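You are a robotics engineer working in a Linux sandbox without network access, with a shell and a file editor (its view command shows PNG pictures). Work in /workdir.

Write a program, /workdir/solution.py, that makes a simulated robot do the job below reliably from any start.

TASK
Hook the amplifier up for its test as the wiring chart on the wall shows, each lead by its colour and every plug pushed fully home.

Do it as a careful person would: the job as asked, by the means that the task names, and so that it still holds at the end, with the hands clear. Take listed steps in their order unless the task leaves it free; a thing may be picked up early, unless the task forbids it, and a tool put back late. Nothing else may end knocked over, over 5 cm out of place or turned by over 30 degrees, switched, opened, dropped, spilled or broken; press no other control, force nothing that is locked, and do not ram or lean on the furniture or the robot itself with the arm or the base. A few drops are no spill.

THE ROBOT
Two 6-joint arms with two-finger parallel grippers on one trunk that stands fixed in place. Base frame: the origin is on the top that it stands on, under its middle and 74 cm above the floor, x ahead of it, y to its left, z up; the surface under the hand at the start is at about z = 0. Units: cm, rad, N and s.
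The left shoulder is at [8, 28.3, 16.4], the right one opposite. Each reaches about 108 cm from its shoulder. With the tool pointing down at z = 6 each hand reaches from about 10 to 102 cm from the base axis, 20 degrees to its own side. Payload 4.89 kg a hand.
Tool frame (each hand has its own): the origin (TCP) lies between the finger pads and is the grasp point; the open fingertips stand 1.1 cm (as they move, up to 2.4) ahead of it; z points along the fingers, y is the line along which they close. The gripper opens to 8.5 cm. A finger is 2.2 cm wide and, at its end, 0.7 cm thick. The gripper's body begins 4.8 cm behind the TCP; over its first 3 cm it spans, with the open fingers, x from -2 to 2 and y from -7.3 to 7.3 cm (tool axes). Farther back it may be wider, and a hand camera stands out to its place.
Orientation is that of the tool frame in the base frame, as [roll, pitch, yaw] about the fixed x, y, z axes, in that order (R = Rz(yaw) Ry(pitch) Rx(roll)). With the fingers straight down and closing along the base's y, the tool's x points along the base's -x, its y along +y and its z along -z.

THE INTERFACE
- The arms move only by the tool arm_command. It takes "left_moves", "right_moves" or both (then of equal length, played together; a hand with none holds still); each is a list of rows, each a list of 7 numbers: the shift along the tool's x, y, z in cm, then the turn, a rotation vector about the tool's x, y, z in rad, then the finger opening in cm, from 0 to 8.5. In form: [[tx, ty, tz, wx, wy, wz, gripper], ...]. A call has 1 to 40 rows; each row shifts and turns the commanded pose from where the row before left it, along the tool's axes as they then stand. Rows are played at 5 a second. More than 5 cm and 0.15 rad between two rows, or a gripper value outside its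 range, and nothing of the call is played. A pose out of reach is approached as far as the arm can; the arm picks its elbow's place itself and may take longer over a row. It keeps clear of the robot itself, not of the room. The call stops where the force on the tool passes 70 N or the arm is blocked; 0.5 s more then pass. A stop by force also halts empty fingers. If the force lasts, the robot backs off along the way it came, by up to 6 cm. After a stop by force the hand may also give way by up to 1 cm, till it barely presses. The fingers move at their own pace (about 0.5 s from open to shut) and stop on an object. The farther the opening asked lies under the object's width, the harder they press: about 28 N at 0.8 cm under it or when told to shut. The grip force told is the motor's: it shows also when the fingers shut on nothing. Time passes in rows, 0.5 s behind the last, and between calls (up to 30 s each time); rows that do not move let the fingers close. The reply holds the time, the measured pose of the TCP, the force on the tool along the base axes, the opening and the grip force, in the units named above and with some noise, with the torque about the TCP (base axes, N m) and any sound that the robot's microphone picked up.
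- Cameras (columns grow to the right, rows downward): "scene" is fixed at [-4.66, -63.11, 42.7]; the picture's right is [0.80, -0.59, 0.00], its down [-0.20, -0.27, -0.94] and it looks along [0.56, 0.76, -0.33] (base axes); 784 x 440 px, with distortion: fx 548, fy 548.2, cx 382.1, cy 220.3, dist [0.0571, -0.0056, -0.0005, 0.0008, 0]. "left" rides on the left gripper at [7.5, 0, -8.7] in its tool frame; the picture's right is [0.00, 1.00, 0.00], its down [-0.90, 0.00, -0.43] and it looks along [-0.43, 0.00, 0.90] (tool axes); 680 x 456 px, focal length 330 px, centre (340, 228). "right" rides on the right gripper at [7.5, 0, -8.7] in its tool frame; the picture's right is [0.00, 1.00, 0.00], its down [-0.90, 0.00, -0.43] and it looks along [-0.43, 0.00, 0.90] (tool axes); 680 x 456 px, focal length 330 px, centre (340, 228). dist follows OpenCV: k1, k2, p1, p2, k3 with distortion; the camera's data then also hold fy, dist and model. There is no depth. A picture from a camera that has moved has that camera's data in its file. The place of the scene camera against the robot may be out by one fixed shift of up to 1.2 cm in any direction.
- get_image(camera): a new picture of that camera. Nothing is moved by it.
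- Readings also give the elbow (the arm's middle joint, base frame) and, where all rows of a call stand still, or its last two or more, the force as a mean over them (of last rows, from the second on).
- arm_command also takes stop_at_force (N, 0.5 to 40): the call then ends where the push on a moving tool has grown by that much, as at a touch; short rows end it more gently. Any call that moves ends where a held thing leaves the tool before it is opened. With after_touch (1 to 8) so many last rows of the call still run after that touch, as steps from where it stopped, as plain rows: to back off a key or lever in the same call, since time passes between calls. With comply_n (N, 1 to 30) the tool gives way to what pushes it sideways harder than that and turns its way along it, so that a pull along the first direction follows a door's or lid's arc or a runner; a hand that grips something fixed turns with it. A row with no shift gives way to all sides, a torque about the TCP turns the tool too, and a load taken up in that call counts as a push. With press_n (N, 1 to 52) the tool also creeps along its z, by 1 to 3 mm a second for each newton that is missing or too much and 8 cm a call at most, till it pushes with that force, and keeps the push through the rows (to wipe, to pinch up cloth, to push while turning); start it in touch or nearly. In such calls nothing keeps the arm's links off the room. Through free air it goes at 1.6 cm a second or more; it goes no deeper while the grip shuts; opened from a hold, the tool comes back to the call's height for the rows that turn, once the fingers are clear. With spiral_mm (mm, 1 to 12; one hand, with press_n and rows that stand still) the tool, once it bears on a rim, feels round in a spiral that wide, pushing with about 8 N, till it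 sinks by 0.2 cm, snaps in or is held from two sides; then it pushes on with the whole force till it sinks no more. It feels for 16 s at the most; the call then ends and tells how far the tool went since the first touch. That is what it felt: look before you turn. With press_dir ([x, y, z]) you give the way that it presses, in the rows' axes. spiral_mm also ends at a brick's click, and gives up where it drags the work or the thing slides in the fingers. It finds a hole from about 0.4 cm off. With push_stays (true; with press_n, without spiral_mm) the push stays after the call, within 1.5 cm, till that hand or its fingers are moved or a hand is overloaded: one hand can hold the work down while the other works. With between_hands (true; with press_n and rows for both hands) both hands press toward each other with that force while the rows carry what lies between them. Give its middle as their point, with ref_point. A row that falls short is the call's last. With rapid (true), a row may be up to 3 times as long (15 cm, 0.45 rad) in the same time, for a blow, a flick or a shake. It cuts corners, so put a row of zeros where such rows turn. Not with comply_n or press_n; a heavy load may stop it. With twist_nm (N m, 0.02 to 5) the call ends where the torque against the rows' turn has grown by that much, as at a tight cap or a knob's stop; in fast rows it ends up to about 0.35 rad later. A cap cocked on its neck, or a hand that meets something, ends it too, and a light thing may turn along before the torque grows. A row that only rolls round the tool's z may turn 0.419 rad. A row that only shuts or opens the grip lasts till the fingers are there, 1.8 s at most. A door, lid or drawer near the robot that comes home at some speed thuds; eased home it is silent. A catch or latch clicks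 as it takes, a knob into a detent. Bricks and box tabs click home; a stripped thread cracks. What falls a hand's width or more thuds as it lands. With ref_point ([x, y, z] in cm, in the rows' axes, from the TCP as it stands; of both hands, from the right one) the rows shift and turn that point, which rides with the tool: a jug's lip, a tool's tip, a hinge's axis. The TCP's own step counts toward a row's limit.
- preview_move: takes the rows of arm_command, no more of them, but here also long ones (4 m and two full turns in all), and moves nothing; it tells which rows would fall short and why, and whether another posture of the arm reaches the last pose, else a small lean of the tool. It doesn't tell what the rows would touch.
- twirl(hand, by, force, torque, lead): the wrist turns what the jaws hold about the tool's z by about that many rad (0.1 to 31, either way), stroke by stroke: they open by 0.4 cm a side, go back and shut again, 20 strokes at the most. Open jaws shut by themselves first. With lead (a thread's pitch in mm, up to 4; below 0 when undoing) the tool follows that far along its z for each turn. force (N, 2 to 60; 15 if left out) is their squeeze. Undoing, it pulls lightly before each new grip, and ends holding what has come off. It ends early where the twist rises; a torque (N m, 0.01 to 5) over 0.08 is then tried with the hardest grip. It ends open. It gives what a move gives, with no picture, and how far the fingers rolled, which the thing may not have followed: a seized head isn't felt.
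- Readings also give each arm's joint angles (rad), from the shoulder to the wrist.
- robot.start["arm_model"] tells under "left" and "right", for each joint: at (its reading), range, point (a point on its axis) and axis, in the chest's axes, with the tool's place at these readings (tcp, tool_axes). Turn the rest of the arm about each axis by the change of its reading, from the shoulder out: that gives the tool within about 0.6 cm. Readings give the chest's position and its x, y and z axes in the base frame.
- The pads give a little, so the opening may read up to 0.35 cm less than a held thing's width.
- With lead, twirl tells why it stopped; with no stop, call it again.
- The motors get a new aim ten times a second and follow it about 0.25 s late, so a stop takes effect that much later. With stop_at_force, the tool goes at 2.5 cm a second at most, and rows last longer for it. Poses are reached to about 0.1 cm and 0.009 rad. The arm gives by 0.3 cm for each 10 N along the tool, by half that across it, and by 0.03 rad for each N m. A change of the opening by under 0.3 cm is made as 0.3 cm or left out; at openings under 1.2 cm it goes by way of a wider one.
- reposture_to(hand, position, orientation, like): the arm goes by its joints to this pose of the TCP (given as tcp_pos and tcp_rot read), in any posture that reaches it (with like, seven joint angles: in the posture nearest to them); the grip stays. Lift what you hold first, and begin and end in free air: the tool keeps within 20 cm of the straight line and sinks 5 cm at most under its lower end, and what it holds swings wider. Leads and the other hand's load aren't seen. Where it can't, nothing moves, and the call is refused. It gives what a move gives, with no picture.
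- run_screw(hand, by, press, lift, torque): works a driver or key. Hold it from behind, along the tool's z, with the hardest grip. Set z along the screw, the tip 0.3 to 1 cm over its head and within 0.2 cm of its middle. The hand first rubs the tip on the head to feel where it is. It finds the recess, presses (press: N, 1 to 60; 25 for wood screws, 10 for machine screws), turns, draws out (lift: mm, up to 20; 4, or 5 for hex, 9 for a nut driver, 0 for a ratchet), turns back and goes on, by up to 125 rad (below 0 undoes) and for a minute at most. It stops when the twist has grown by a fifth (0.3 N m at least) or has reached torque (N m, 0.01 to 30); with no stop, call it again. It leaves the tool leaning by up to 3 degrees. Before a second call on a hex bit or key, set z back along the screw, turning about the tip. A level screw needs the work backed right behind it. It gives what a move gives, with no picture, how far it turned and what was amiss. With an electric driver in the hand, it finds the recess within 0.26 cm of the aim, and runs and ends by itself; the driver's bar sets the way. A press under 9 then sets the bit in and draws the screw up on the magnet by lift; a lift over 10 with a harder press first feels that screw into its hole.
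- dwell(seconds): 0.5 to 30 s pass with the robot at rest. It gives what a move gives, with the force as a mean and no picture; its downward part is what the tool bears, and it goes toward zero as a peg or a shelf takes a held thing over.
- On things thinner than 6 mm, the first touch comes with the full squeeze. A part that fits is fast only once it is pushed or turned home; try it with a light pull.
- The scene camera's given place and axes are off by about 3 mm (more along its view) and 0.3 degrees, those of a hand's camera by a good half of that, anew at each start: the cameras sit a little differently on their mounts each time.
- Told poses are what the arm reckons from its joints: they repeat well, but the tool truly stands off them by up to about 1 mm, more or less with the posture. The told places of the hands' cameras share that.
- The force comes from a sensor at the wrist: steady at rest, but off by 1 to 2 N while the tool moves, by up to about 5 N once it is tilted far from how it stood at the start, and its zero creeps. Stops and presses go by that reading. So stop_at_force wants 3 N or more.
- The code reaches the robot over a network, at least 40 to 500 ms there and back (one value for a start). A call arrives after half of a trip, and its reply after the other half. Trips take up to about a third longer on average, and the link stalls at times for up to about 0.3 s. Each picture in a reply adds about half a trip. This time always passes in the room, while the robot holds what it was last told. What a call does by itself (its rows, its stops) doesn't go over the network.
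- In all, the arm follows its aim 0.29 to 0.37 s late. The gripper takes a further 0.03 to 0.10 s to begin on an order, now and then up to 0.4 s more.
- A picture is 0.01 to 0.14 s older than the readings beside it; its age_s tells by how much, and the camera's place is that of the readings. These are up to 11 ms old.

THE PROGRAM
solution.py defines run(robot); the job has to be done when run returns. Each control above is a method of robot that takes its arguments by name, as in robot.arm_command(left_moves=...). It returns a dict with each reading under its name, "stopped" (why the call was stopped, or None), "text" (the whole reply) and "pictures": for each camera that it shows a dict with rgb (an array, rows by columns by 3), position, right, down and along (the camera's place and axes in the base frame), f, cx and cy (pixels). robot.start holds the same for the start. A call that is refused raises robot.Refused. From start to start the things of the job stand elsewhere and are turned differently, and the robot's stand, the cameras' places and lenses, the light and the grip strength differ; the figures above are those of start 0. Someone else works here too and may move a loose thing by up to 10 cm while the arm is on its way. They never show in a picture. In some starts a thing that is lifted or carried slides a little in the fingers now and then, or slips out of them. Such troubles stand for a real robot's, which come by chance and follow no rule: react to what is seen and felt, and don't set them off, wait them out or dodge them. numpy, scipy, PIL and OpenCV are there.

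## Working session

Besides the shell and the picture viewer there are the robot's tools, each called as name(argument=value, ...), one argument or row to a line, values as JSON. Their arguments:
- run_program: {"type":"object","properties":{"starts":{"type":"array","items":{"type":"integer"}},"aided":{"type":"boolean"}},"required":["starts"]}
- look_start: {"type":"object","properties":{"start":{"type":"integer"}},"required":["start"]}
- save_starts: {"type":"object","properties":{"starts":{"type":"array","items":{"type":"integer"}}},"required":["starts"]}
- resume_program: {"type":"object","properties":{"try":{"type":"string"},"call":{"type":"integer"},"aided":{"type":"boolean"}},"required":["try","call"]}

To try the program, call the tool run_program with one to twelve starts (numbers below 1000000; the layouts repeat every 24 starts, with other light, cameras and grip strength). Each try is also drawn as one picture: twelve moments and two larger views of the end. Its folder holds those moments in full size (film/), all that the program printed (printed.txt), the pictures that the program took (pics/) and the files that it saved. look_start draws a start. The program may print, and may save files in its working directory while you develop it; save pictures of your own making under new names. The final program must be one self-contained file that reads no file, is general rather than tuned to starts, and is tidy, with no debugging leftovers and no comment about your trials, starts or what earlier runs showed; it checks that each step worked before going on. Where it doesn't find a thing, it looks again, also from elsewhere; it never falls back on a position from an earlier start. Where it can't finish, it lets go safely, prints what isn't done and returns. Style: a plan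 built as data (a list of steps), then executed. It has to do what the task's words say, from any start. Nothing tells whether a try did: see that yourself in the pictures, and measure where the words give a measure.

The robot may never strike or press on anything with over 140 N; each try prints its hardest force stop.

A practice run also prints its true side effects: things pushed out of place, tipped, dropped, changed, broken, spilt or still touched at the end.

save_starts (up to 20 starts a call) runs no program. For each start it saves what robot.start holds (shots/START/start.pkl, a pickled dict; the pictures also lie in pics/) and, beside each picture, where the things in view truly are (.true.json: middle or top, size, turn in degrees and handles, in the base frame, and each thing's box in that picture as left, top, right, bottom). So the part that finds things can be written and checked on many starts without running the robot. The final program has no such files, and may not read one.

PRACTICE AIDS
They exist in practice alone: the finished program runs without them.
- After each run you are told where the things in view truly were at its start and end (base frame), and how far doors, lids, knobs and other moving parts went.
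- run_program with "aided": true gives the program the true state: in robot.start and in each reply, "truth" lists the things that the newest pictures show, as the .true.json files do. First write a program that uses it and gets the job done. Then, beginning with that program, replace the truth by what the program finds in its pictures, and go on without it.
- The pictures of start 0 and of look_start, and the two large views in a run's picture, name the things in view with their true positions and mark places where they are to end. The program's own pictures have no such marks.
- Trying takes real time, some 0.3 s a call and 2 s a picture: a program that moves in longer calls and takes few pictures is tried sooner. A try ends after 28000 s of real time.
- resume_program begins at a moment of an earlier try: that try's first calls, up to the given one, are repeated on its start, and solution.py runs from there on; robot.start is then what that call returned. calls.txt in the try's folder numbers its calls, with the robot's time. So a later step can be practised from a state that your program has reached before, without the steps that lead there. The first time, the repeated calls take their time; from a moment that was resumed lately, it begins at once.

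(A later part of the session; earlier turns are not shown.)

resume_program(
  try="009_start7",
  call=53,
  aided=true,
)

```text
start 7: the program ran to its end; ended at 121 s after 25 calls; force stops 0; side effects: rig green lead a is still touched; picture: runs/010_start7/film.png
truly, at the start (base frame, cm): blue patch lead middle [28.8, 55.3, 0.8]; blue plug middle [40.6, 52.0, 0.8], turned 62.0 degrees; blue plug middle [38.3, 47.8, 0.8], turned 62.0 degrees; white patch lead middle [19.3, 56.8, 0.3]; white plug middle [30.3, 59.6, 0.6], turned 92.0 degrees; white plug middle [30.5, 54.8, 0.6], turned 92.0 degrees; red patch lead middle [28.9, 23.2, 0.3]; red plug middle [39.2, 28.2, 0.6], turned 104.0 degrees; red plug middle [40.3, 23.5, 0.6], turned 104.0 degrees; black patch lead middle [29.3, 39.6, 0.3]; black plug middle [40.5, 39.7, 0.6], turned 78.0 degrees; black plug middle [39.5, 35.0, 0.6], turned 78.0 degrees; yellow patch lead middle [18.3, 4.4, 0.4]; yellow plug middle [29.6, 4.2, 0.6], turned 78.0 degrees; yellow plug middle [28.7, -0.4, 0.6], turned 76.0 degrees; green patch lead middle [26.8, 8.8, 0.3]
truly, at the end (base frame, cm): blue patch lead middle [28.8, 55.3, 0.8]; blue plug middle [40.6, 52.0, 0.8], turned 62.0 degrees; blue plug middle [38.3, 47.8, 0.8], turned 62.0 degrees; white patch lead middle [19.3, 56.8, 0.3]; white plug middle [30.3, 59.6, 0.6], turned 92.0 degrees; white plug middle [30.5, 54.8, 0.6], turned 92.0 degrees; red patch lead middle [28.9, 23.2, 0.3]; red plug middle [39.2, 28.2, 0.6], turned 104.0 degrees; red plug middle [40.3, 23.5, 0.6], turned 104.0 degrees; black patch lead middle [29.3, 39.6, 0.3]; black plug middle [40.5, 39.7, 0.6], turned 78.0 degrees; black plug middle [39.5, 35.0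, 0.6], turned 78.0 degrees; yellow patch lead middle [18.7, 5.6, 0.3]; green patch lead middle [32.9, 16.9, 1.4]; green plug middle [47.0, 18.5, 4.0], turned 90.0 degrees; green plug middle [41.3, 8.7, 0.8], turned 68.0 degrees
[41.41 18.44  5.99  0.    0.26 -0.  ]
 [ 0.44 -0.03 -0.03] 0.0 [-0.2, 0.1, -1.1] 1.5 
 [ 0.63 -0.01 -0.04] 0.0 [-0.4, -0.1, -0.4] 1.5 
 [ 0.73 -0.05 -0.05] -0.002 [-3.3, 1.1, 0.7] 1.5 
 [ 1.04  0.02 -0.05] 0.0 [-1.1, 1.8, -0.7] 1.5 
 [ 1.22  0.01 -0.05] -0.0 [-1.4, 2.7, -0.6] 1.5 
 [ 1.4   0.02 -0.04] -0.0 [0.1, 1.9, -1.1] 1.5 
 [ 1.52  0.02 -0.03] -0.002 [-3.1, 3.6, -0.4] 1.5 
 [ 1.65  0.01 -0.04] -0.005 [-7.7, 2.0, 0.7] 1.5 
 [ 1.71  0.05 -0.06] -0.007 [-9.5, 2.1, 1.5] 1.5 
 [ 1.93  0.04 -0.04] -0.007 [-10.0, 2.9, 2.2] 1.5 
 [ 2.08  0.03 -0.06] -0.009 [-10.9, 3.4, 2.2] 1.5 
 [ 2.24  0.01 -0.08] -0.01 [-11.2, 4.4, 2.4] 1.5 
 [ 2.34  0.03 -0.06] -0.016 [-12.7, 3.6, 3.2] 1.5 
 [ 2.43  0.04 -0.04] -0.016 [-17.8, 3.0, 4.1] 1.5 
 [ 2.56  0.03 -0.03] -0.019 [-21.2, 4.1, 4.5] 1.5 
 [ 2.65  0.03 -0.04] -0.023 [-24.1, 5.2, 4.6] 1.5 
 [ 2.9   0.03 -0.03] -0.026 [-23.2, 3.5, 4.2] 1.5 
 [ 3.02  0.05 -0.04] -0.028 [-23.5, 2.5, 4.4] 1.5 
 [ 3.21  0.02 -0.04] -0.028 [-24.6, 3.6, 4.9] 1.5 
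 [ 3.47  0.04 -0.06] -0.028 [-23.5, 4.1, 4.7] 1.5 
 [ 3.62  0.03 -0.06] -0.03 [-25.0, 4.1, 5.2] 1.5 
 [ 3.8   0.04 -0.09] -0.03 [-25.3, 4.0, 5.3] 1.5 snap
 [ 3.87  0.03 -0.07] -0.034 [-27.6, 3.8, 3.9] 1.5 
 [ 3.87  0.02 -0.07] -0.035 [-33.0, 5.3, 7.8] 1.5 
 [ 3.99  0.05 -0.07] -0.04 [-36.9, 4.2, 8.2] 1.5
```

```bash
cd /workdir; ls; wc -l src/*.py dev.py; cat mk.sh; cat src/a_head.py
```

```text
base.py
cam.py
col.py
dev.py
ev.sh
exp1.py
kin.py
lib.py
mk.sh
mont.py
mrot.py
pics
runs
shots
solution.py
src
start0
top.py
v
  280 src/a_head.py
  143 src/b_see.py
  102 src/c_plugs.py
  107 src/c_plugs2.py
  256 src/d_job.py
   52 dev.py
  940 total
cat /workdir/src/*.py /workdir/${1:-dev.py} > /workdir/solution.py && cd /tmp && python -c "import ast;ast.parse(open('/workdir/solution.py').read())"
"""Hook the amplifier up as the wiring chart shows.

The left hand does the work and the right one is parked. A hand pose is the array
[x, y, z, heading, tilt, roll] (cm, rad): with all angles zero the fingers point down and
close along y; heading turns about the vertical, tilt swings the fingertips ahead along the
heading and roll swings them to its left.
"""
import itertools
from dataclasses import dataclass, replace

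import cv2
import numpy as np
from scipy import ndimage
from scipy.optimize import least_squares
from scipy.spatial.transform import Rotation

# Plugs (cm): radius of the body and length of the pin, by the colour of the lead.
PLUGS = {"blue": (0.75, 2.9), "green": (0.75, 2.9), "black": (0.6, 0.9),
         "white": (0.6, 1.3), "red": (0.6, 1.3), "yellow": (0.6, 1.3)}
BODY, SLEEVE, CORD = 2.9, 1.0, 40.0

# Sockets from left to right, on the chart as on the bench, with the height of their housings.
SOCKETS = [("LEFT IN", 12.8), ("TONE L", 9.4), ("TONE R", 9.4), ("SPK L", 9.4), ("IN L", 9.4),
           ("IN R", 9.4), ("DC IN", 9.4), ("MON", 9.4), ("SPK R", 9.4), ("12 V OUT", 9.4),
           ("LEVEL IN", 12.8), ("RIGHT IN", 12.8)]
RING_RADII = (0.42, 1.03)
RING_HEIGHT = 4.0       # first guess; the survey measures it
ROW_LENGTH = 82.0       # the housings stand within this of the side wall
BACK_WALL = 27.0        # behind the housings' fronts

# The robot.
DOWN = np.diag([-1.0, 1.0, -1.0])
CAMERA_AT = np.array([7.5, 0.0, -8.7])
CAMERA_AXES = np.array([[0.0, -0.903, -0.43], [1.0, 0.0, 0.0], [0.0, -0.43, 0.903]])
FREE_ROWS = 252         # picture rows that the fingers never cover
PARKED = np.array([[40.0, -40.0, 40.0, -0.4, 0.0, 0.0], [27.0, -80.0, 38.0, -1.0, 0.0, 0.0]])
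# Views of the sockets: how far from the wall to aim, the tool's heading, tilt and roll, the distance.
SURVEY = [(14, 0.5, 0.45, 0.0, 27), (22, 0.0, 0.3, 0.35, 24), (34, -0.4, 0.55, 0.0, 26),
          (44, 0.5, 0.7, -0.2, 24), (56, 0.0, 0.35, 0.0, 22), (70, -0.5, 0.65, 0.1, 24),
          (68, 0.4, 0.5, 0.0, 28)]
TUG = 10.0              # N; a carried plug's cord has caught
TIP_HEIGHT = 0.13       # of the fingertips over the bench at a grasp
SLACK = 1.1             # the fingers open by so much more than a plug is thick
TRAVEL_HEIGHT = 6.0     # fingertips stay over this, clear of seated plugs and their cords


class Setback(Exception):
    """A step did not work out; the hand is free and the step may be tried again."""


# ---------------------------------------------------------------- geometry

def tool_axes(pose):
    """Rotation matrices of one or many poses."""
    pose = np.asarray(pose, float)
    angles = np.stack([pose[..., 3], pose[..., 5], -pose[..., 4]], -1).reshape(-1, 3)
    turn = Rotation.from_euler("ZXY", angles).as_matrix() @ DOWN
    return turn.reshape(pose.shape[:-1] + (3, 3))


def poses_with(point_in_tool, at, angles):
    """Poses with these angles that bring a point of the tool to a place."""
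    poses = np.concatenate([np.zeros_like(angles, float), angles], -1)
    poses[..., :3] = at - np.einsum("...ij,...j->...i", tool_axes(poses), point_in_tool)
    return poses


def shifted(pose, shift):
    moved = np.array(pose, float)
    moved[..., :3] += shift
    return moved


def level(heading):
    """Level unit vectors along the headings."""
    heading = np.asarray(heading, float)
    return np.stack([np.cos(heading), np.sin(heading), np.zeros_like(heading)], -1)


def wrapped(angle):
    return (angle + np.pi) % (2 * np.pi) - np.pi


def grid(*axes):
    """All combinations of the axes' values, one in each row."""
    return np.stack(np.meshgrid(*axes, indexing="ij"), -1).reshape(-1, len(axes)).astype(float)


def plane(xs, ys, zs):
    """Points of a plane, as rows by columns by 3; one of the three is a single number."""
    return np.stack(np.meshgrid(xs, ys, zs, indexing="ij"), -1).squeeze()


def fingertip(opening):
    """How far the fingertips stand ahead of the TCP."""
    return np.sqrt(5.75 ** 2 - (opening / 2 - 0.57) ** 2) - 3.3


def hand_outline(opening):
    """Points on the outside of the gripper and its camera, in the tool frame."""
    half, tip = opening / 2, fingertip(opening)
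    knuckle = 6.4 + 0.07 * opening
    side = [(x, y, tip - back) for back in (0.0, 0.9, 1.8, 2.7, 3.6) for x in (-1.1, 0.0, 1.1)
            for y in (half, half + 0.75 + 0.22 * back)]
    linkage = ((half + 1.0, tip - 4.2), (half + 3.0, tip - 4.6), (half + 3.3, tip - 5.5),
               ((half + 3.3 + knuckle) / 2, -4.8), (knuckle, -6.2), (knuckle, -7.5), (5.5, -9.5))
    side += [(x * (2.0 if y < 4.5 else 1.6), y, z) for x in (-1, 1) for y, z in linkage]
    side += [(x, 1.4, z) for x in (-2.0, 2.0) for z in (-3.5, -5.0, -6.5, -8.0)]
    side += [(4.0 * np.cos(a), 4.0 * np.sin(a), z) for a in np.linspace(0, np.pi, 5)
             for z in (-9.8, -12.0, -15.0)]
    side += [(x, 2.2, z) for x in (-3.5, -5.7) for z in (-8.4, -10.3, -12.3)]
    side += [(x, 1.6, z) for x, z in ((6.5, -9.3), (8.8, -8.2), (10.0, -10.8), (7.5, -12.0))]
    side = np.array(side)
    return np.vstack([side, side * [1, -1, 1]])


def placed(outline, poses):
    """Points of the tool frame in the base frame, at each pose."""
    return poses[..., None, :3] + outline @ np.swapaxes(tool_axes(poses), -1, -2)


class Room:
    """What the left arm has to keep clear of: bench, walls, housings, seated plugs, itself."""

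    def __init__(self, start):
        joints = np.array(start["arm_model"]["left"]["point"]) + start["chest position"]
        self.shoulder = joints[0]
        self.upper_offset = np.linalg.norm(joints[1] - joints[0])
        self.wall = self.face = None
        self.sockets = None     # their centres, once surveyed
        self.seated = {}        # socket index -> colour

    def arm(self, poses):
        """Balls (centres, radii) of the arm's root and of its outer links; and what is in reach."""
        upper, fore, across, wrist_link, hand_link = 42.5, 39.2, 12.7, 10.0, 24.2
        along = tool_axes(poses)[:, :, 2]
        wrist3 = poses[:, :3] - hand_link * along
        out = wrist3 - self.shoulder
        span = np.hypot(out[:, 0], out[:, 1])
        pan = np.arctan2(out[:, 1], out[:, 0]) + np.arcsin(np.minimum(1, (across + 0.7) / span))
        ahead, right, up = level(pan), level(pan - np.pi / 2), np.array([0.0, 0.0, 1.0])
        link = np.cross(right, along)
        bend = np.linalg.norm(link, axis=1)
        link /= bend[:, None]
        wrist2 = wrist3 - wrist_link * link
        wrist1 = wrist2 - across * right
        far, high = np.sum((wrist1 - self.shoulder) * ahead, 1), wrist1[:, 2] - self.shoulder[2]
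        reach = np.hypot(far, high)
        opening = np.clip((upper ** 2 + reach ** 2 - fore ** 2) / (2 * upper * reach), -1, 1)
        rise = (np.arctan2(high, far) + np.arccos(opening))[:, None]
        raised = upper * (np.cos(rise) * ahead + np.sin(rise) * up)
        elbow = self.shoulder + 0.7 * right + raised
        root = [(self.shoulder + 0 * right + up * z, r) for z, r in ((-12, 7.5), (-6, 6.2), (2, 6.2))]
        root += [(self.shoulder + right * s, 6.2) for s in (5, 10, 16)]
        root += [(self.shoulder + right * self.upper_offset + raised * s, 5.3)
                 for s in (0.1, 0.2, 0.3, 0.4, 0.5, 0.6)]
        outer = [(wrist1 + right * s, 4.7 if s < 0 else 4.2) for s in (-2.5, 2, 7, 12)]
        outer += [(wrist2 + link * s, 4.2) for s in (-2, 2, 6, 10)]
        outer += [(wrist3 + along * s, 4.2) for s in (-2, 3, 8)]
        able = ((span > across + 4) & (bend > 0.4) & (reach > 14.5) & (reach < upper + fore - 2)
                & (rise[:, 0] < np.radians(175)) & (np.abs(poses[:, 3]) < 2.75))
        return [(np.stack([c for c, _ in balls], 1), np.array([r for _, r in balls]))
                for balls in (root, outer, [(elbow, 5.6)])] + [able]

    def distance(self, points):
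        """How far points are from the walls, the housings and the seated plugs."""
        x, y, z = np.moveaxis(points, -1, 0)
        gap = np.minimum(self.wall - y, self.face + BACK_WALL - x)
        if self.sockets is None:
            return np.minimum(gap, np.maximum(self.face - x, z - max(h for _, h in SOCKETS)))
        for index, (centre, (_, height)) in enumerate(zip(self.sockets, SOCKETS)):
            aside = np.abs(y - centre[1])
            gap = np.minimum(gap, np.maximum(np.maximum(centre[0] - x, z - height), aside - 5.0))
            if index in self.seated:
                before = np.maximum(centre[0] - BODY - SLEEVE - x, 0)
                radius = PLUGS[self.seated[index]][0]
                gap = np.minimum(gap, np.sqrt(before ** 2 + aside ** 2 + (z - centre[2]) ** 2) - radius)
        return gap

    def margin(self, poses, outline, floor=-0.5):
        """Room to spare at each pose: below 0 it must not be taken, from 1 on it is ample."""
        poses = np.atleast_2d(poses)
        (root, root_r), (outer, outer_r), (elbow, elbow_r), able = self.arm(poses)
        hand = placed(outline, poses)
        own = np.linalg.norm(outer[:, :, None] - root[:, None], axis=-1) - outer_r[:, None] - root_r
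        own_hand = np.linalg.norm(hand[:, ::3, None] - root[:, None], axis=-1) - root_r
        spare = np.min([(self.distance(outer) - outer_r).min(1) - 0.6,
                        (self.distance(elbow) - elbow_r).min(1) - 1.0,
                        (self.distance(hand).min(1) - 0.2) / 0.4,
                        (own.min((1, 2)) - 1.2) / 2.0,
                        (own_hand.min((1, 2)) - 1.5) / 3.5], 0)
        return np.where(able & (hand[..., 2].min(1) >= floor), spare, -10.0)

    def line_margin(self, starts, ends, outline, floor=-0.5, samples=12):
        """The least margin along straight ways between poses."""
        starts, ends = np.broadcast_arrays(np.atleast_2d(starts), np.atleast_2d(ends))
        share = np.linspace(0, 1, samples + 1)[1:, None, None]
        way = (starts + share * (ends - starts)).reshape(-1, 6)
        return self.margin(way, outline, floor).reshape(samples, -1).min(0)

    def routes(self, start, goal, outline):
        """Ways from start to goal as lists of poses: the straight one, then ever wider detours."""
        ends = np.array([start, goal])
        floor = min(TRAVEL_HEIGHT, placed(outline, ends)[..., 2].min()) - 0.5
        need = min(0.7, self.margin(ends, outline).min() - 0.15)
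        if self.line_margin(start, goal, outline, floor, 24)[0] >= need:
            yield [goal]
        draw = np.random.default_rng(0)
        for size in (0.5, 1.0, 1.5, 2.5, 4.0):
            detour = (draw.normal(size=(120, 6)) * [2.5, 2.5, 2, 0.15, 0.1, 0.1] + [1, -2, 1.5, 0, 0, 0]) * size
            share = draw.uniform(0.05, 0.95, (120, 1))
            vias = start + share * (goal - start) + detour
            vias = vias[np.argsort(np.linalg.norm(detour * [1, 1, 1, 8, 15, 15], axis=1))]
            for via in vias[self.margin(vias, outline, floor) > 1]:
                if self.line_margin([start, via], [via, goal], outline, floor, 18).min() >= need:
                    yield [via, goal]
                    break


# ---------------------------------------------------------------- moving

class Hand:
    """One arm with its gripper, moved along straight lines between poses."""

    def __init__(self, robot, name):
        self.robot, self.name = robot, name
        self.grip = 8.5
        self.note(robot.start)

    def note(self, reply):
        turn = Rotation.from_euler("xyz", reply[self.name + "_tcp_rot"]).as_matrix()
        heading, roll, pitch = Rotation.from_matrix(turn @ DOWN).as_euler("ZXY")
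        self.pose = np.array([*reply[self.name + "_tcp_pos"], heading, -pitch, roll])
        self.opening = reply[self.name + "_opening"]
        return reply

    def play(self, rows, **options):
        return self.note(self.robot.arm_command(**{self.name + "_moves": rows}, **options))

    def rows(self, way):
        """The command rows that lead from each pose of a way to the next."""
        axes = tool_axes(way)
        shifts = np.einsum("nji,nj->ni", axes[:-1], np.diff(way[:, :3], axis=0))
        turns = Rotation.from_matrix(axes[:-1].transpose(0, 2, 1) @ axes[1:]).as_rotvec()
        return [row + [float(self.grip)] for row in np.hstack([shifts, turns]).tolist()]

    def way(self, goals, step, turn=0.11):
        """Poses from here straight through the goals, at most step cm and turn rad apart."""
        way = [self.pose]
        for goal in np.atleast_2d(goals):
            change = goal - way[-1]
            count = int(max(np.linalg.norm(change[:3]) / step, np.linalg.norm(change[3:]) / turn)) + 1
            way += list(way[-1] + np.linspace(0, 1, count + 1)[1:, None] * change)
        return np.array(way)

    def can_reach(self, goals):
        rows = self.rows(self.way(goals, 15.0, 0.5))
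        return "fall short" not in self.robot.preview_move(**{self.name + "_moves": rows})["text"]

    def move(self, goals, step=4.0, **options):
        """Go straight through one or more poses, till the end or a stop."""
        way = self.way(goals, step)
        for first in range(0, len(way) - 1, 40):
            reply = self.play(self.rows(way[first:first + 41]), **options)
            if reply["stopped"]:
                break
        return reply

    def stand(self, rows=1, **options):
        return self.play([[0.0] * 6 + [float(self.grip)]] * rows, **options)

        self.grip = opening
        return self.stand()

    def is_at(self, goal):
        error = np.abs(self.pose - goal)
        return error[:3].max() < 0.4 and error[3:].max() < 0.04
```

```bash
cd /workdir; cat src/b_see.py src/c_plugs.py
```

```text
# ---------------------------------------------------------------- seeing

class View:
    """A hand camera's picture, with the camera's place corrected by the mount's shift and turn."""

    def __init__(self, picture, mount):
        self.picture = picture
        self.rgb = picture["rgb"]
        told = np.column_stack([picture["right"], picture["down"], picture["along"]])
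        self.eye = np.asarray(picture["position"]) + told @ mount[:3]
        self.axes = told @ Rotation.from_rotvec(mount[3:]).as_matrix()
        self.centre = np.array([picture["cx"], picture["cy"]]) - 0.5

    def pixels(self, points):
        seen = (points - self.eye) @ self.axes
        return self.centre + self.picture["f"] * seen[..., :2] / np.maximum(seen[..., 2:], 0.1)

    def sees(self, points):
        u, v = np.moveaxis(self.pixels(points), -1, 0)
        return (u > 1) & (u < self.rgb.shape[1] - 2) & (v > 1) & (v < FREE_ROWS)

    def colours(self, points):
        """The picture's colours at a rows by columns array of points."""
        where = self.pixels(points).astype(np.float32)
        return cv2.remap(self.rgb.astype(np.float32), where, None, cv2.INTER_LINEAR,
                         borderMode=cv2.BORDER_REPLICATE)


def tones(colours, ground):
    """Brightness, red over green and green over blue, as log ratios to the ground's colour."""
    red, green, blue = np.moveaxis(np.log(colours + 4) - np.log(ground + 4), -1, 0)
    return (red + green + blue) / 3, red - green, green - blue


def ramp(value, low, high):
    return np.clip((value - low) / (high - low), 0, 1)


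def bench_ends(view, axis):
    """Where the bare bench ends, ahead of the camera (axis 0) or to its left (axis 1); or None."""
    step = 0.1
    xs = view.eye[0] + np.arange(-4, 3 if axis else 32, step)
    ys = view.eye[1] + np.arange(-12, 36 if axis else 6, step)
    points = plane(xs, ys, 0.0)
    colours = cv2.GaussianBlur(view.colours(points), (0, 0), 1.5)
    near = view.sees(points) & (np.linalg.norm(points[..., :2] - view.eye[:2], axis=-1) < 8)
    light, red, yellow = tones(colours, np.median(colours[near], 0))
    cooler = np.median(-red - yellow + 0.1 * ramp(np.abs(light), 0.35, 0.6), 1 - axis)
    beyond = ndimage.binary_opening(ndimage.median_filter(cooler, 9) > 0.08, np.ones(40))
    places = (xs, ys)[axis]
    ends = places[beyond & (places > view.eye[axis])]
    return ends[0] if len(ends) else None


def find_rings(view, face, wall):
    """Centres of the sockets' light rings in a view, as points on the plane x = face."""
    step = 0.06
    ys, zs = np.arange(wall - ROW_LENGTH - 10, wall, step), np.arange(0.5, 7.5, step)
    points = plane(face, ys, zs)
    radius = np.hypot(*np.mgrid[-21:22, -21:22]) * step
    ring = (radius > RING_RADII[0]) & (radius < RING_RADII[1])
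    ring = cv2.GaussianBlur(ring.astype(np.float32), (0, 0), 1.5)
    match = cv2.matchTemplate(view.colours(points).mean(-1), ring, cv2.TM_CCOEFF_NORMED)
    whole = ndimage.minimum_filter(view.sees(points), 43)[21:-21, 21:-21]
    peaks = (match == ndimage.maximum_filter(match, 41)) & (match > 0.72) & whole
    centres = []
    for i, j in np.argwhere(peaks[1:-1, 1:-1]) + 1:
        fine = [0.5 * (a - c) / (a - 2 * b + c) for a, b, c in (match[i - 1:i + 2, j], match[i, j - 1:j + 2])]
        centres.append([face, ys[i + 21] + fine[0] * step, zs[j + 21] + fine[1] * step])
    return np.array(centres).reshape(-1, 3)


def fit_sockets(views, face, wall):
    """The sockets' centres and the camera's mount, from several views of the rings; or None."""
    sightings = []
    for index, view in enumerate(views):
        rings = find_rings(view, face, wall)
        if len(rings) >= 2:
            rings = rings[np.abs(rings[:, 2] - np.median(rings[:, 2])) < 0.6]
            sightings += [(ring[1], index, *view.pixels(ring)) for ring in rings]
    if not sightings:
        return None
    sightings = np.array(sorted(sightings, reverse=True))
    groups = np.split(sightings, np.flatnonzero(-np.diff(sightings[:, 0]) > 1.8) + 1)
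    groups = [group for group in groups if len(group) >= 2]
    if len(groups) != len(SOCKETS):
        return None
    socket = np.concatenate([np.full(len(group), i) for i, group in enumerate(groups)])
    sightings = np.vstack(groups)

    def centres(values):
        x, slant, z, ys = values[6], values[7], values[8], values[9:]
        return np.column_stack([x + slant * (ys - ys.mean()), ys, np.full(len(ys), z)])

    def misses(values):
        where = centres(values)[socket]
        out = [values[:3] / 0.4, values[3:6] / 0.008]
        for index, view in enumerate(views):
            mine = sightings[:, 1] == index
            out.append((View(view.picture, values[:6]).pixels(where[mine]) - sightings[mine, 2:]).ravel())
        return np.concatenate(out)

    guess = np.concatenate([np.zeros(6), [face, 0.0, RING_HEIGHT], [group[:, 0].mean() for group in groups]])
    fit = least_squares(misses, guess, loss="soft_l1", x_scale="jac")
    if np.median(np.abs(fit.fun)) > 1.0:
        return None
    return centres(fit.x), fit.x[:6]


def chart_lines(view, x, middle):
    """The colour of the line that leaves each socket of the chart, from left to right; or None."""
    step = 0.1
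    points = plane(x, np.arange(middle + 45, middle - 45, -step), np.arange(50, 15, -step))
    colours, seen = view.colours(points).transpose(1, 0, 2), view.sees(points).T
    shade = np.log(colours.mean(-1) + 4) - np.log(np.percentile(colours.mean(-1)[seen], 70) + 4)
    boxes = ndimage.binary_opening((shade < -0.35) & seen, np.ones((7, 13)))
    widths = boxes.sum(1)
    if widths.max() < 20 / step:
        return None
    band = np.flatnonzero(widths > 0.4 * widths.max())
    columns = np.flatnonzero(boxes[band].any(0))
    inside = slice(columns[0], columns[-1])
    votes = []
    for row in range(band[-1], band[-1] + int(5 / step)):
        strip = ndimage.gaussian_filter1d(colours[row:row + 8, inside].mean(0), 1.2, axis=0)
        light, red, yellow = tones(strip, ndimage.percentile_filter(strip, 70, (61, 1)))
        inked = ndimage.binary_closing(np.hypot(red, yellow) - light > 0.07, np.ones(6))
        middles = [(line.start + line.stop) // 2 for (line,) in ndimage.find_objects(ndimage.label(inked)[0])]
        names = [ink_name(light[at], red[at], yellow[at]) for at in middles]
        if sorted(names) == sorted(2 * list(PLUGS)):
            votes.append(tuple(names))
    best = max(set(votes), key=votes.count, default=None)
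    return best if votes.count(best) >= 3 else None


def ink_name(light, red, yellow):
    """The name of a line's colour on white paper."""
    if np.hypot(red, yellow) < 0.15 + 0.1 * abs(light):
        return "black" if light < -0.55 else "white"
    hues = {"red": 0, "yellow": 80, "green": 160, "blue": 230}
    return min(hues, key=lambda name: abs(wrapped(np.arctan2(yellow, red) - np.radians(hues[name]))))




@dataclass(eq=False)
class Plug:
    """A loose plug: the middle of its body's front end, and the way that it points."""
    colour: str
    front: np.ndarray
    heading: float
    score: float = 1.0
    bench: object = None    # the map in which it was seen

    def points(self, ahead, aside=0.0):
        """Points at the height of its axis, so far ahead of its front and to its left."""
        return (self.front + np.multiply.outer(ahead, level(self.heading))
                + np.multiply.outer(aside, level(self.heading + np.pi / 2)))

    @property
    def middle(self):
        return self.points(-BODY / 2)


class BenchMap:
    """A view laid flat on the bench: how much each spot looks like each lead, or like bare wood."""
    STEP = 0.08

    def __init__(self, view, room, height=0.7):
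        self.view, self.height = view, height
        self.corner = np.array([12.0, max(view.eye[1] - 30, room.wall - ROW_LENGTH - 8)])
        points = plane(np.arange(self.corner[0], room.face - 0.2, self.STEP),
                       np.arange(self.corner[1], min(view.eye[1] + 30, room.wall - 1), self.STEP), self.height)
        self.seen = view.sees(points)
        colours = cv2.GaussianBlur(view.colours(points), (0, 0), 0.8)
        wood = np.where(self.seen[::8, ::8, None], colours[::8, ::8], np.median(colours[self.seen], 0))
        wood = cv2.resize(ndimage.median_filter(wood, (13, 13, 1)), colours.shape[1::-1])
        light, red, yellow = tones(colours, wood)
        cool, grey = -red - yellow, ramp(np.hypot(red, yellow), 0.65, 0.45)
        self.likeness = {
            "blue": ramp(cool, 0.55, 0.95) * ramp(-yellow, 0.2, 0.4),
            "green": ramp(-red, 0.35, 0.65) * ramp(yellow, -0.15, 0.1),
            "red": ramp(red, 0.3, 0.6),
            "yellow": ramp(yellow, 0.35, 0.7) * ramp(red, -0.45, -0.2),
            "white": ramp(light, 0.2, 0.5) * ramp(cool, 0.04, 0.16) * grey,
            "black": ramp(-ndimage.grey_opening(light, 9), 0.15, 0.45) * ramp(cool, 0.06, 0.2) * grey}
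        self.likeness = {name: like * self.seen for name, like in self.likeness.items()}
        self.covered = np.max(list(self.likeness.values()), 0)

    def at(self, layer, points, outside=0.0):
        where = (points[..., :2] - self.corner) / self.STEP
        return ndimage.map_coordinates(layer, np.moveaxis(where, -1, 0), order=1, cval=outside)

    def clutter(self, plug, back, askew, opening):
        """How much else lies where the fingers would shut on a plug: about 1 for a cord right through."""
        across, along = grid(np.arange(-3.5, 3.51, 0.1), np.arange(-1.2, 1.21, 0.1)).T
        ahead = along * np.cos(askew) - across * np.sin(askew) - back
        aside = along * np.sin(askew) + across * np.cos(askew)
        points, own = plug.points(ahead, aside), np.abs(aside) < PLUGS[plug.colour][0] + 0.35
        foreign = np.max([self.at(like, points) * ~(own & (name == plug.colour))
                          for name, like in self.likeness.items()], 0)
        return foreign @ ramp(np.abs(across) - opening / 2, 0.9, 0.3) / 100

    def match(self, colour, guesses):
        """How well a plug's shape fits at each guess (x, y of the body's middle, and heading)."""
        radius, pin = PLUGS[colour]
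        ahead, aside = grid(np.arange(-4.9, pin + 1.4, 0.16), np.arange(-1.2, 1.21, 0.12)).T
        half = np.interp(ahead, [-BODY - SLEEVE, -BODY - 0.05, -BODY, 0], [0.2, 0.42, radius, radius])
        outside = np.maximum(np.abs(aside) - half, ahead)
        inner = ramp(outside, 0.06, -0.06)
        rim = (1 - inner) * (outside < 0.45) * ((ahead < 0) | (np.abs(aside) > 0.3))
        rim += (ahead > pin + 0.2) * (np.abs(aside) < 0.4) * (pin < 2)
        ahead, aside, inner, rim = np.array([ahead, aside, inner, rim])[:, inner + rim > 0]
        cos, sin = np.cos(guesses[:, 2:]), np.sin(guesses[:, 2:])
        ahead = ahead + BODY / 2
        points = guesses[:, None, :2] + np.stack([ahead * cos - aside * sin, ahead * sin + aside * cos], -1)
        own = self.at(self.likeness[colour], points)
        bare = 1 - self.at(self.covered, points)
        return ((own - 0.5 * bare) @ inner - own @ rim) / inner.sum()

    def plugs(self, colour):
        """The plugs of a colour, the clearest first."""
        blobs = cv2.GaussianBlur(self.likeness[colour], (0, 0), 0.5 / self.STEP)
        peaks = np.argwhere((blobs == ndimage.maximum_filter(blobs, 15)) & (blobs > 0.38))
        found = []
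        for seed in peaks[np.argsort(-blobs[tuple(peaks.T)])][:8] * self.STEP + self.corner:
            heading, slide = grid(np.arange(0, 2 * np.pi, np.pi / 15), np.arange(-1.2, 1.3, 0.3)).T
            guesses = np.column_stack([seed + slide[:, None] * level(heading)[:, :2], heading])
            for size in (0.2, 0.1, 0.05, 0.025):
                best = guesses[np.argmax(self.match(colour, guesses))]
                guesses = best + grid(*[[-1, 0, 1]] * 2, [-0.5, 0, 0.5]) * size
            scores = self.match(colour, guesses)
            x, y, heading = guesses[np.argmax(scores)]
            front = np.array([x, y, self.height]) + BODY / 2 * level(heading)
            eye = self.view.eye
            front = eye + (front - eye) * (eye[2] - PLUGS[colour][0]) / (eye[2] - self.height)
            found.append(Plug(colour, front, wrapped(heading), scores.max(), self))
        plugs = []
        for plug in sorted(found, key=lambda plug: -plug.score):
            whole = self.view.sees(plug.points(np.array([0.5, -BODY - SLEEVE]))).all()
            apart = all(np.linalg.norm(other.points(np.arange(-6, 1.1, 0.5)) - plug.middle, axis=1).min() > 0.9
                        for other in plugs)
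            if plug.score > 0.1 and whole and apart:
                plugs.append(plug)
        return plugs
```

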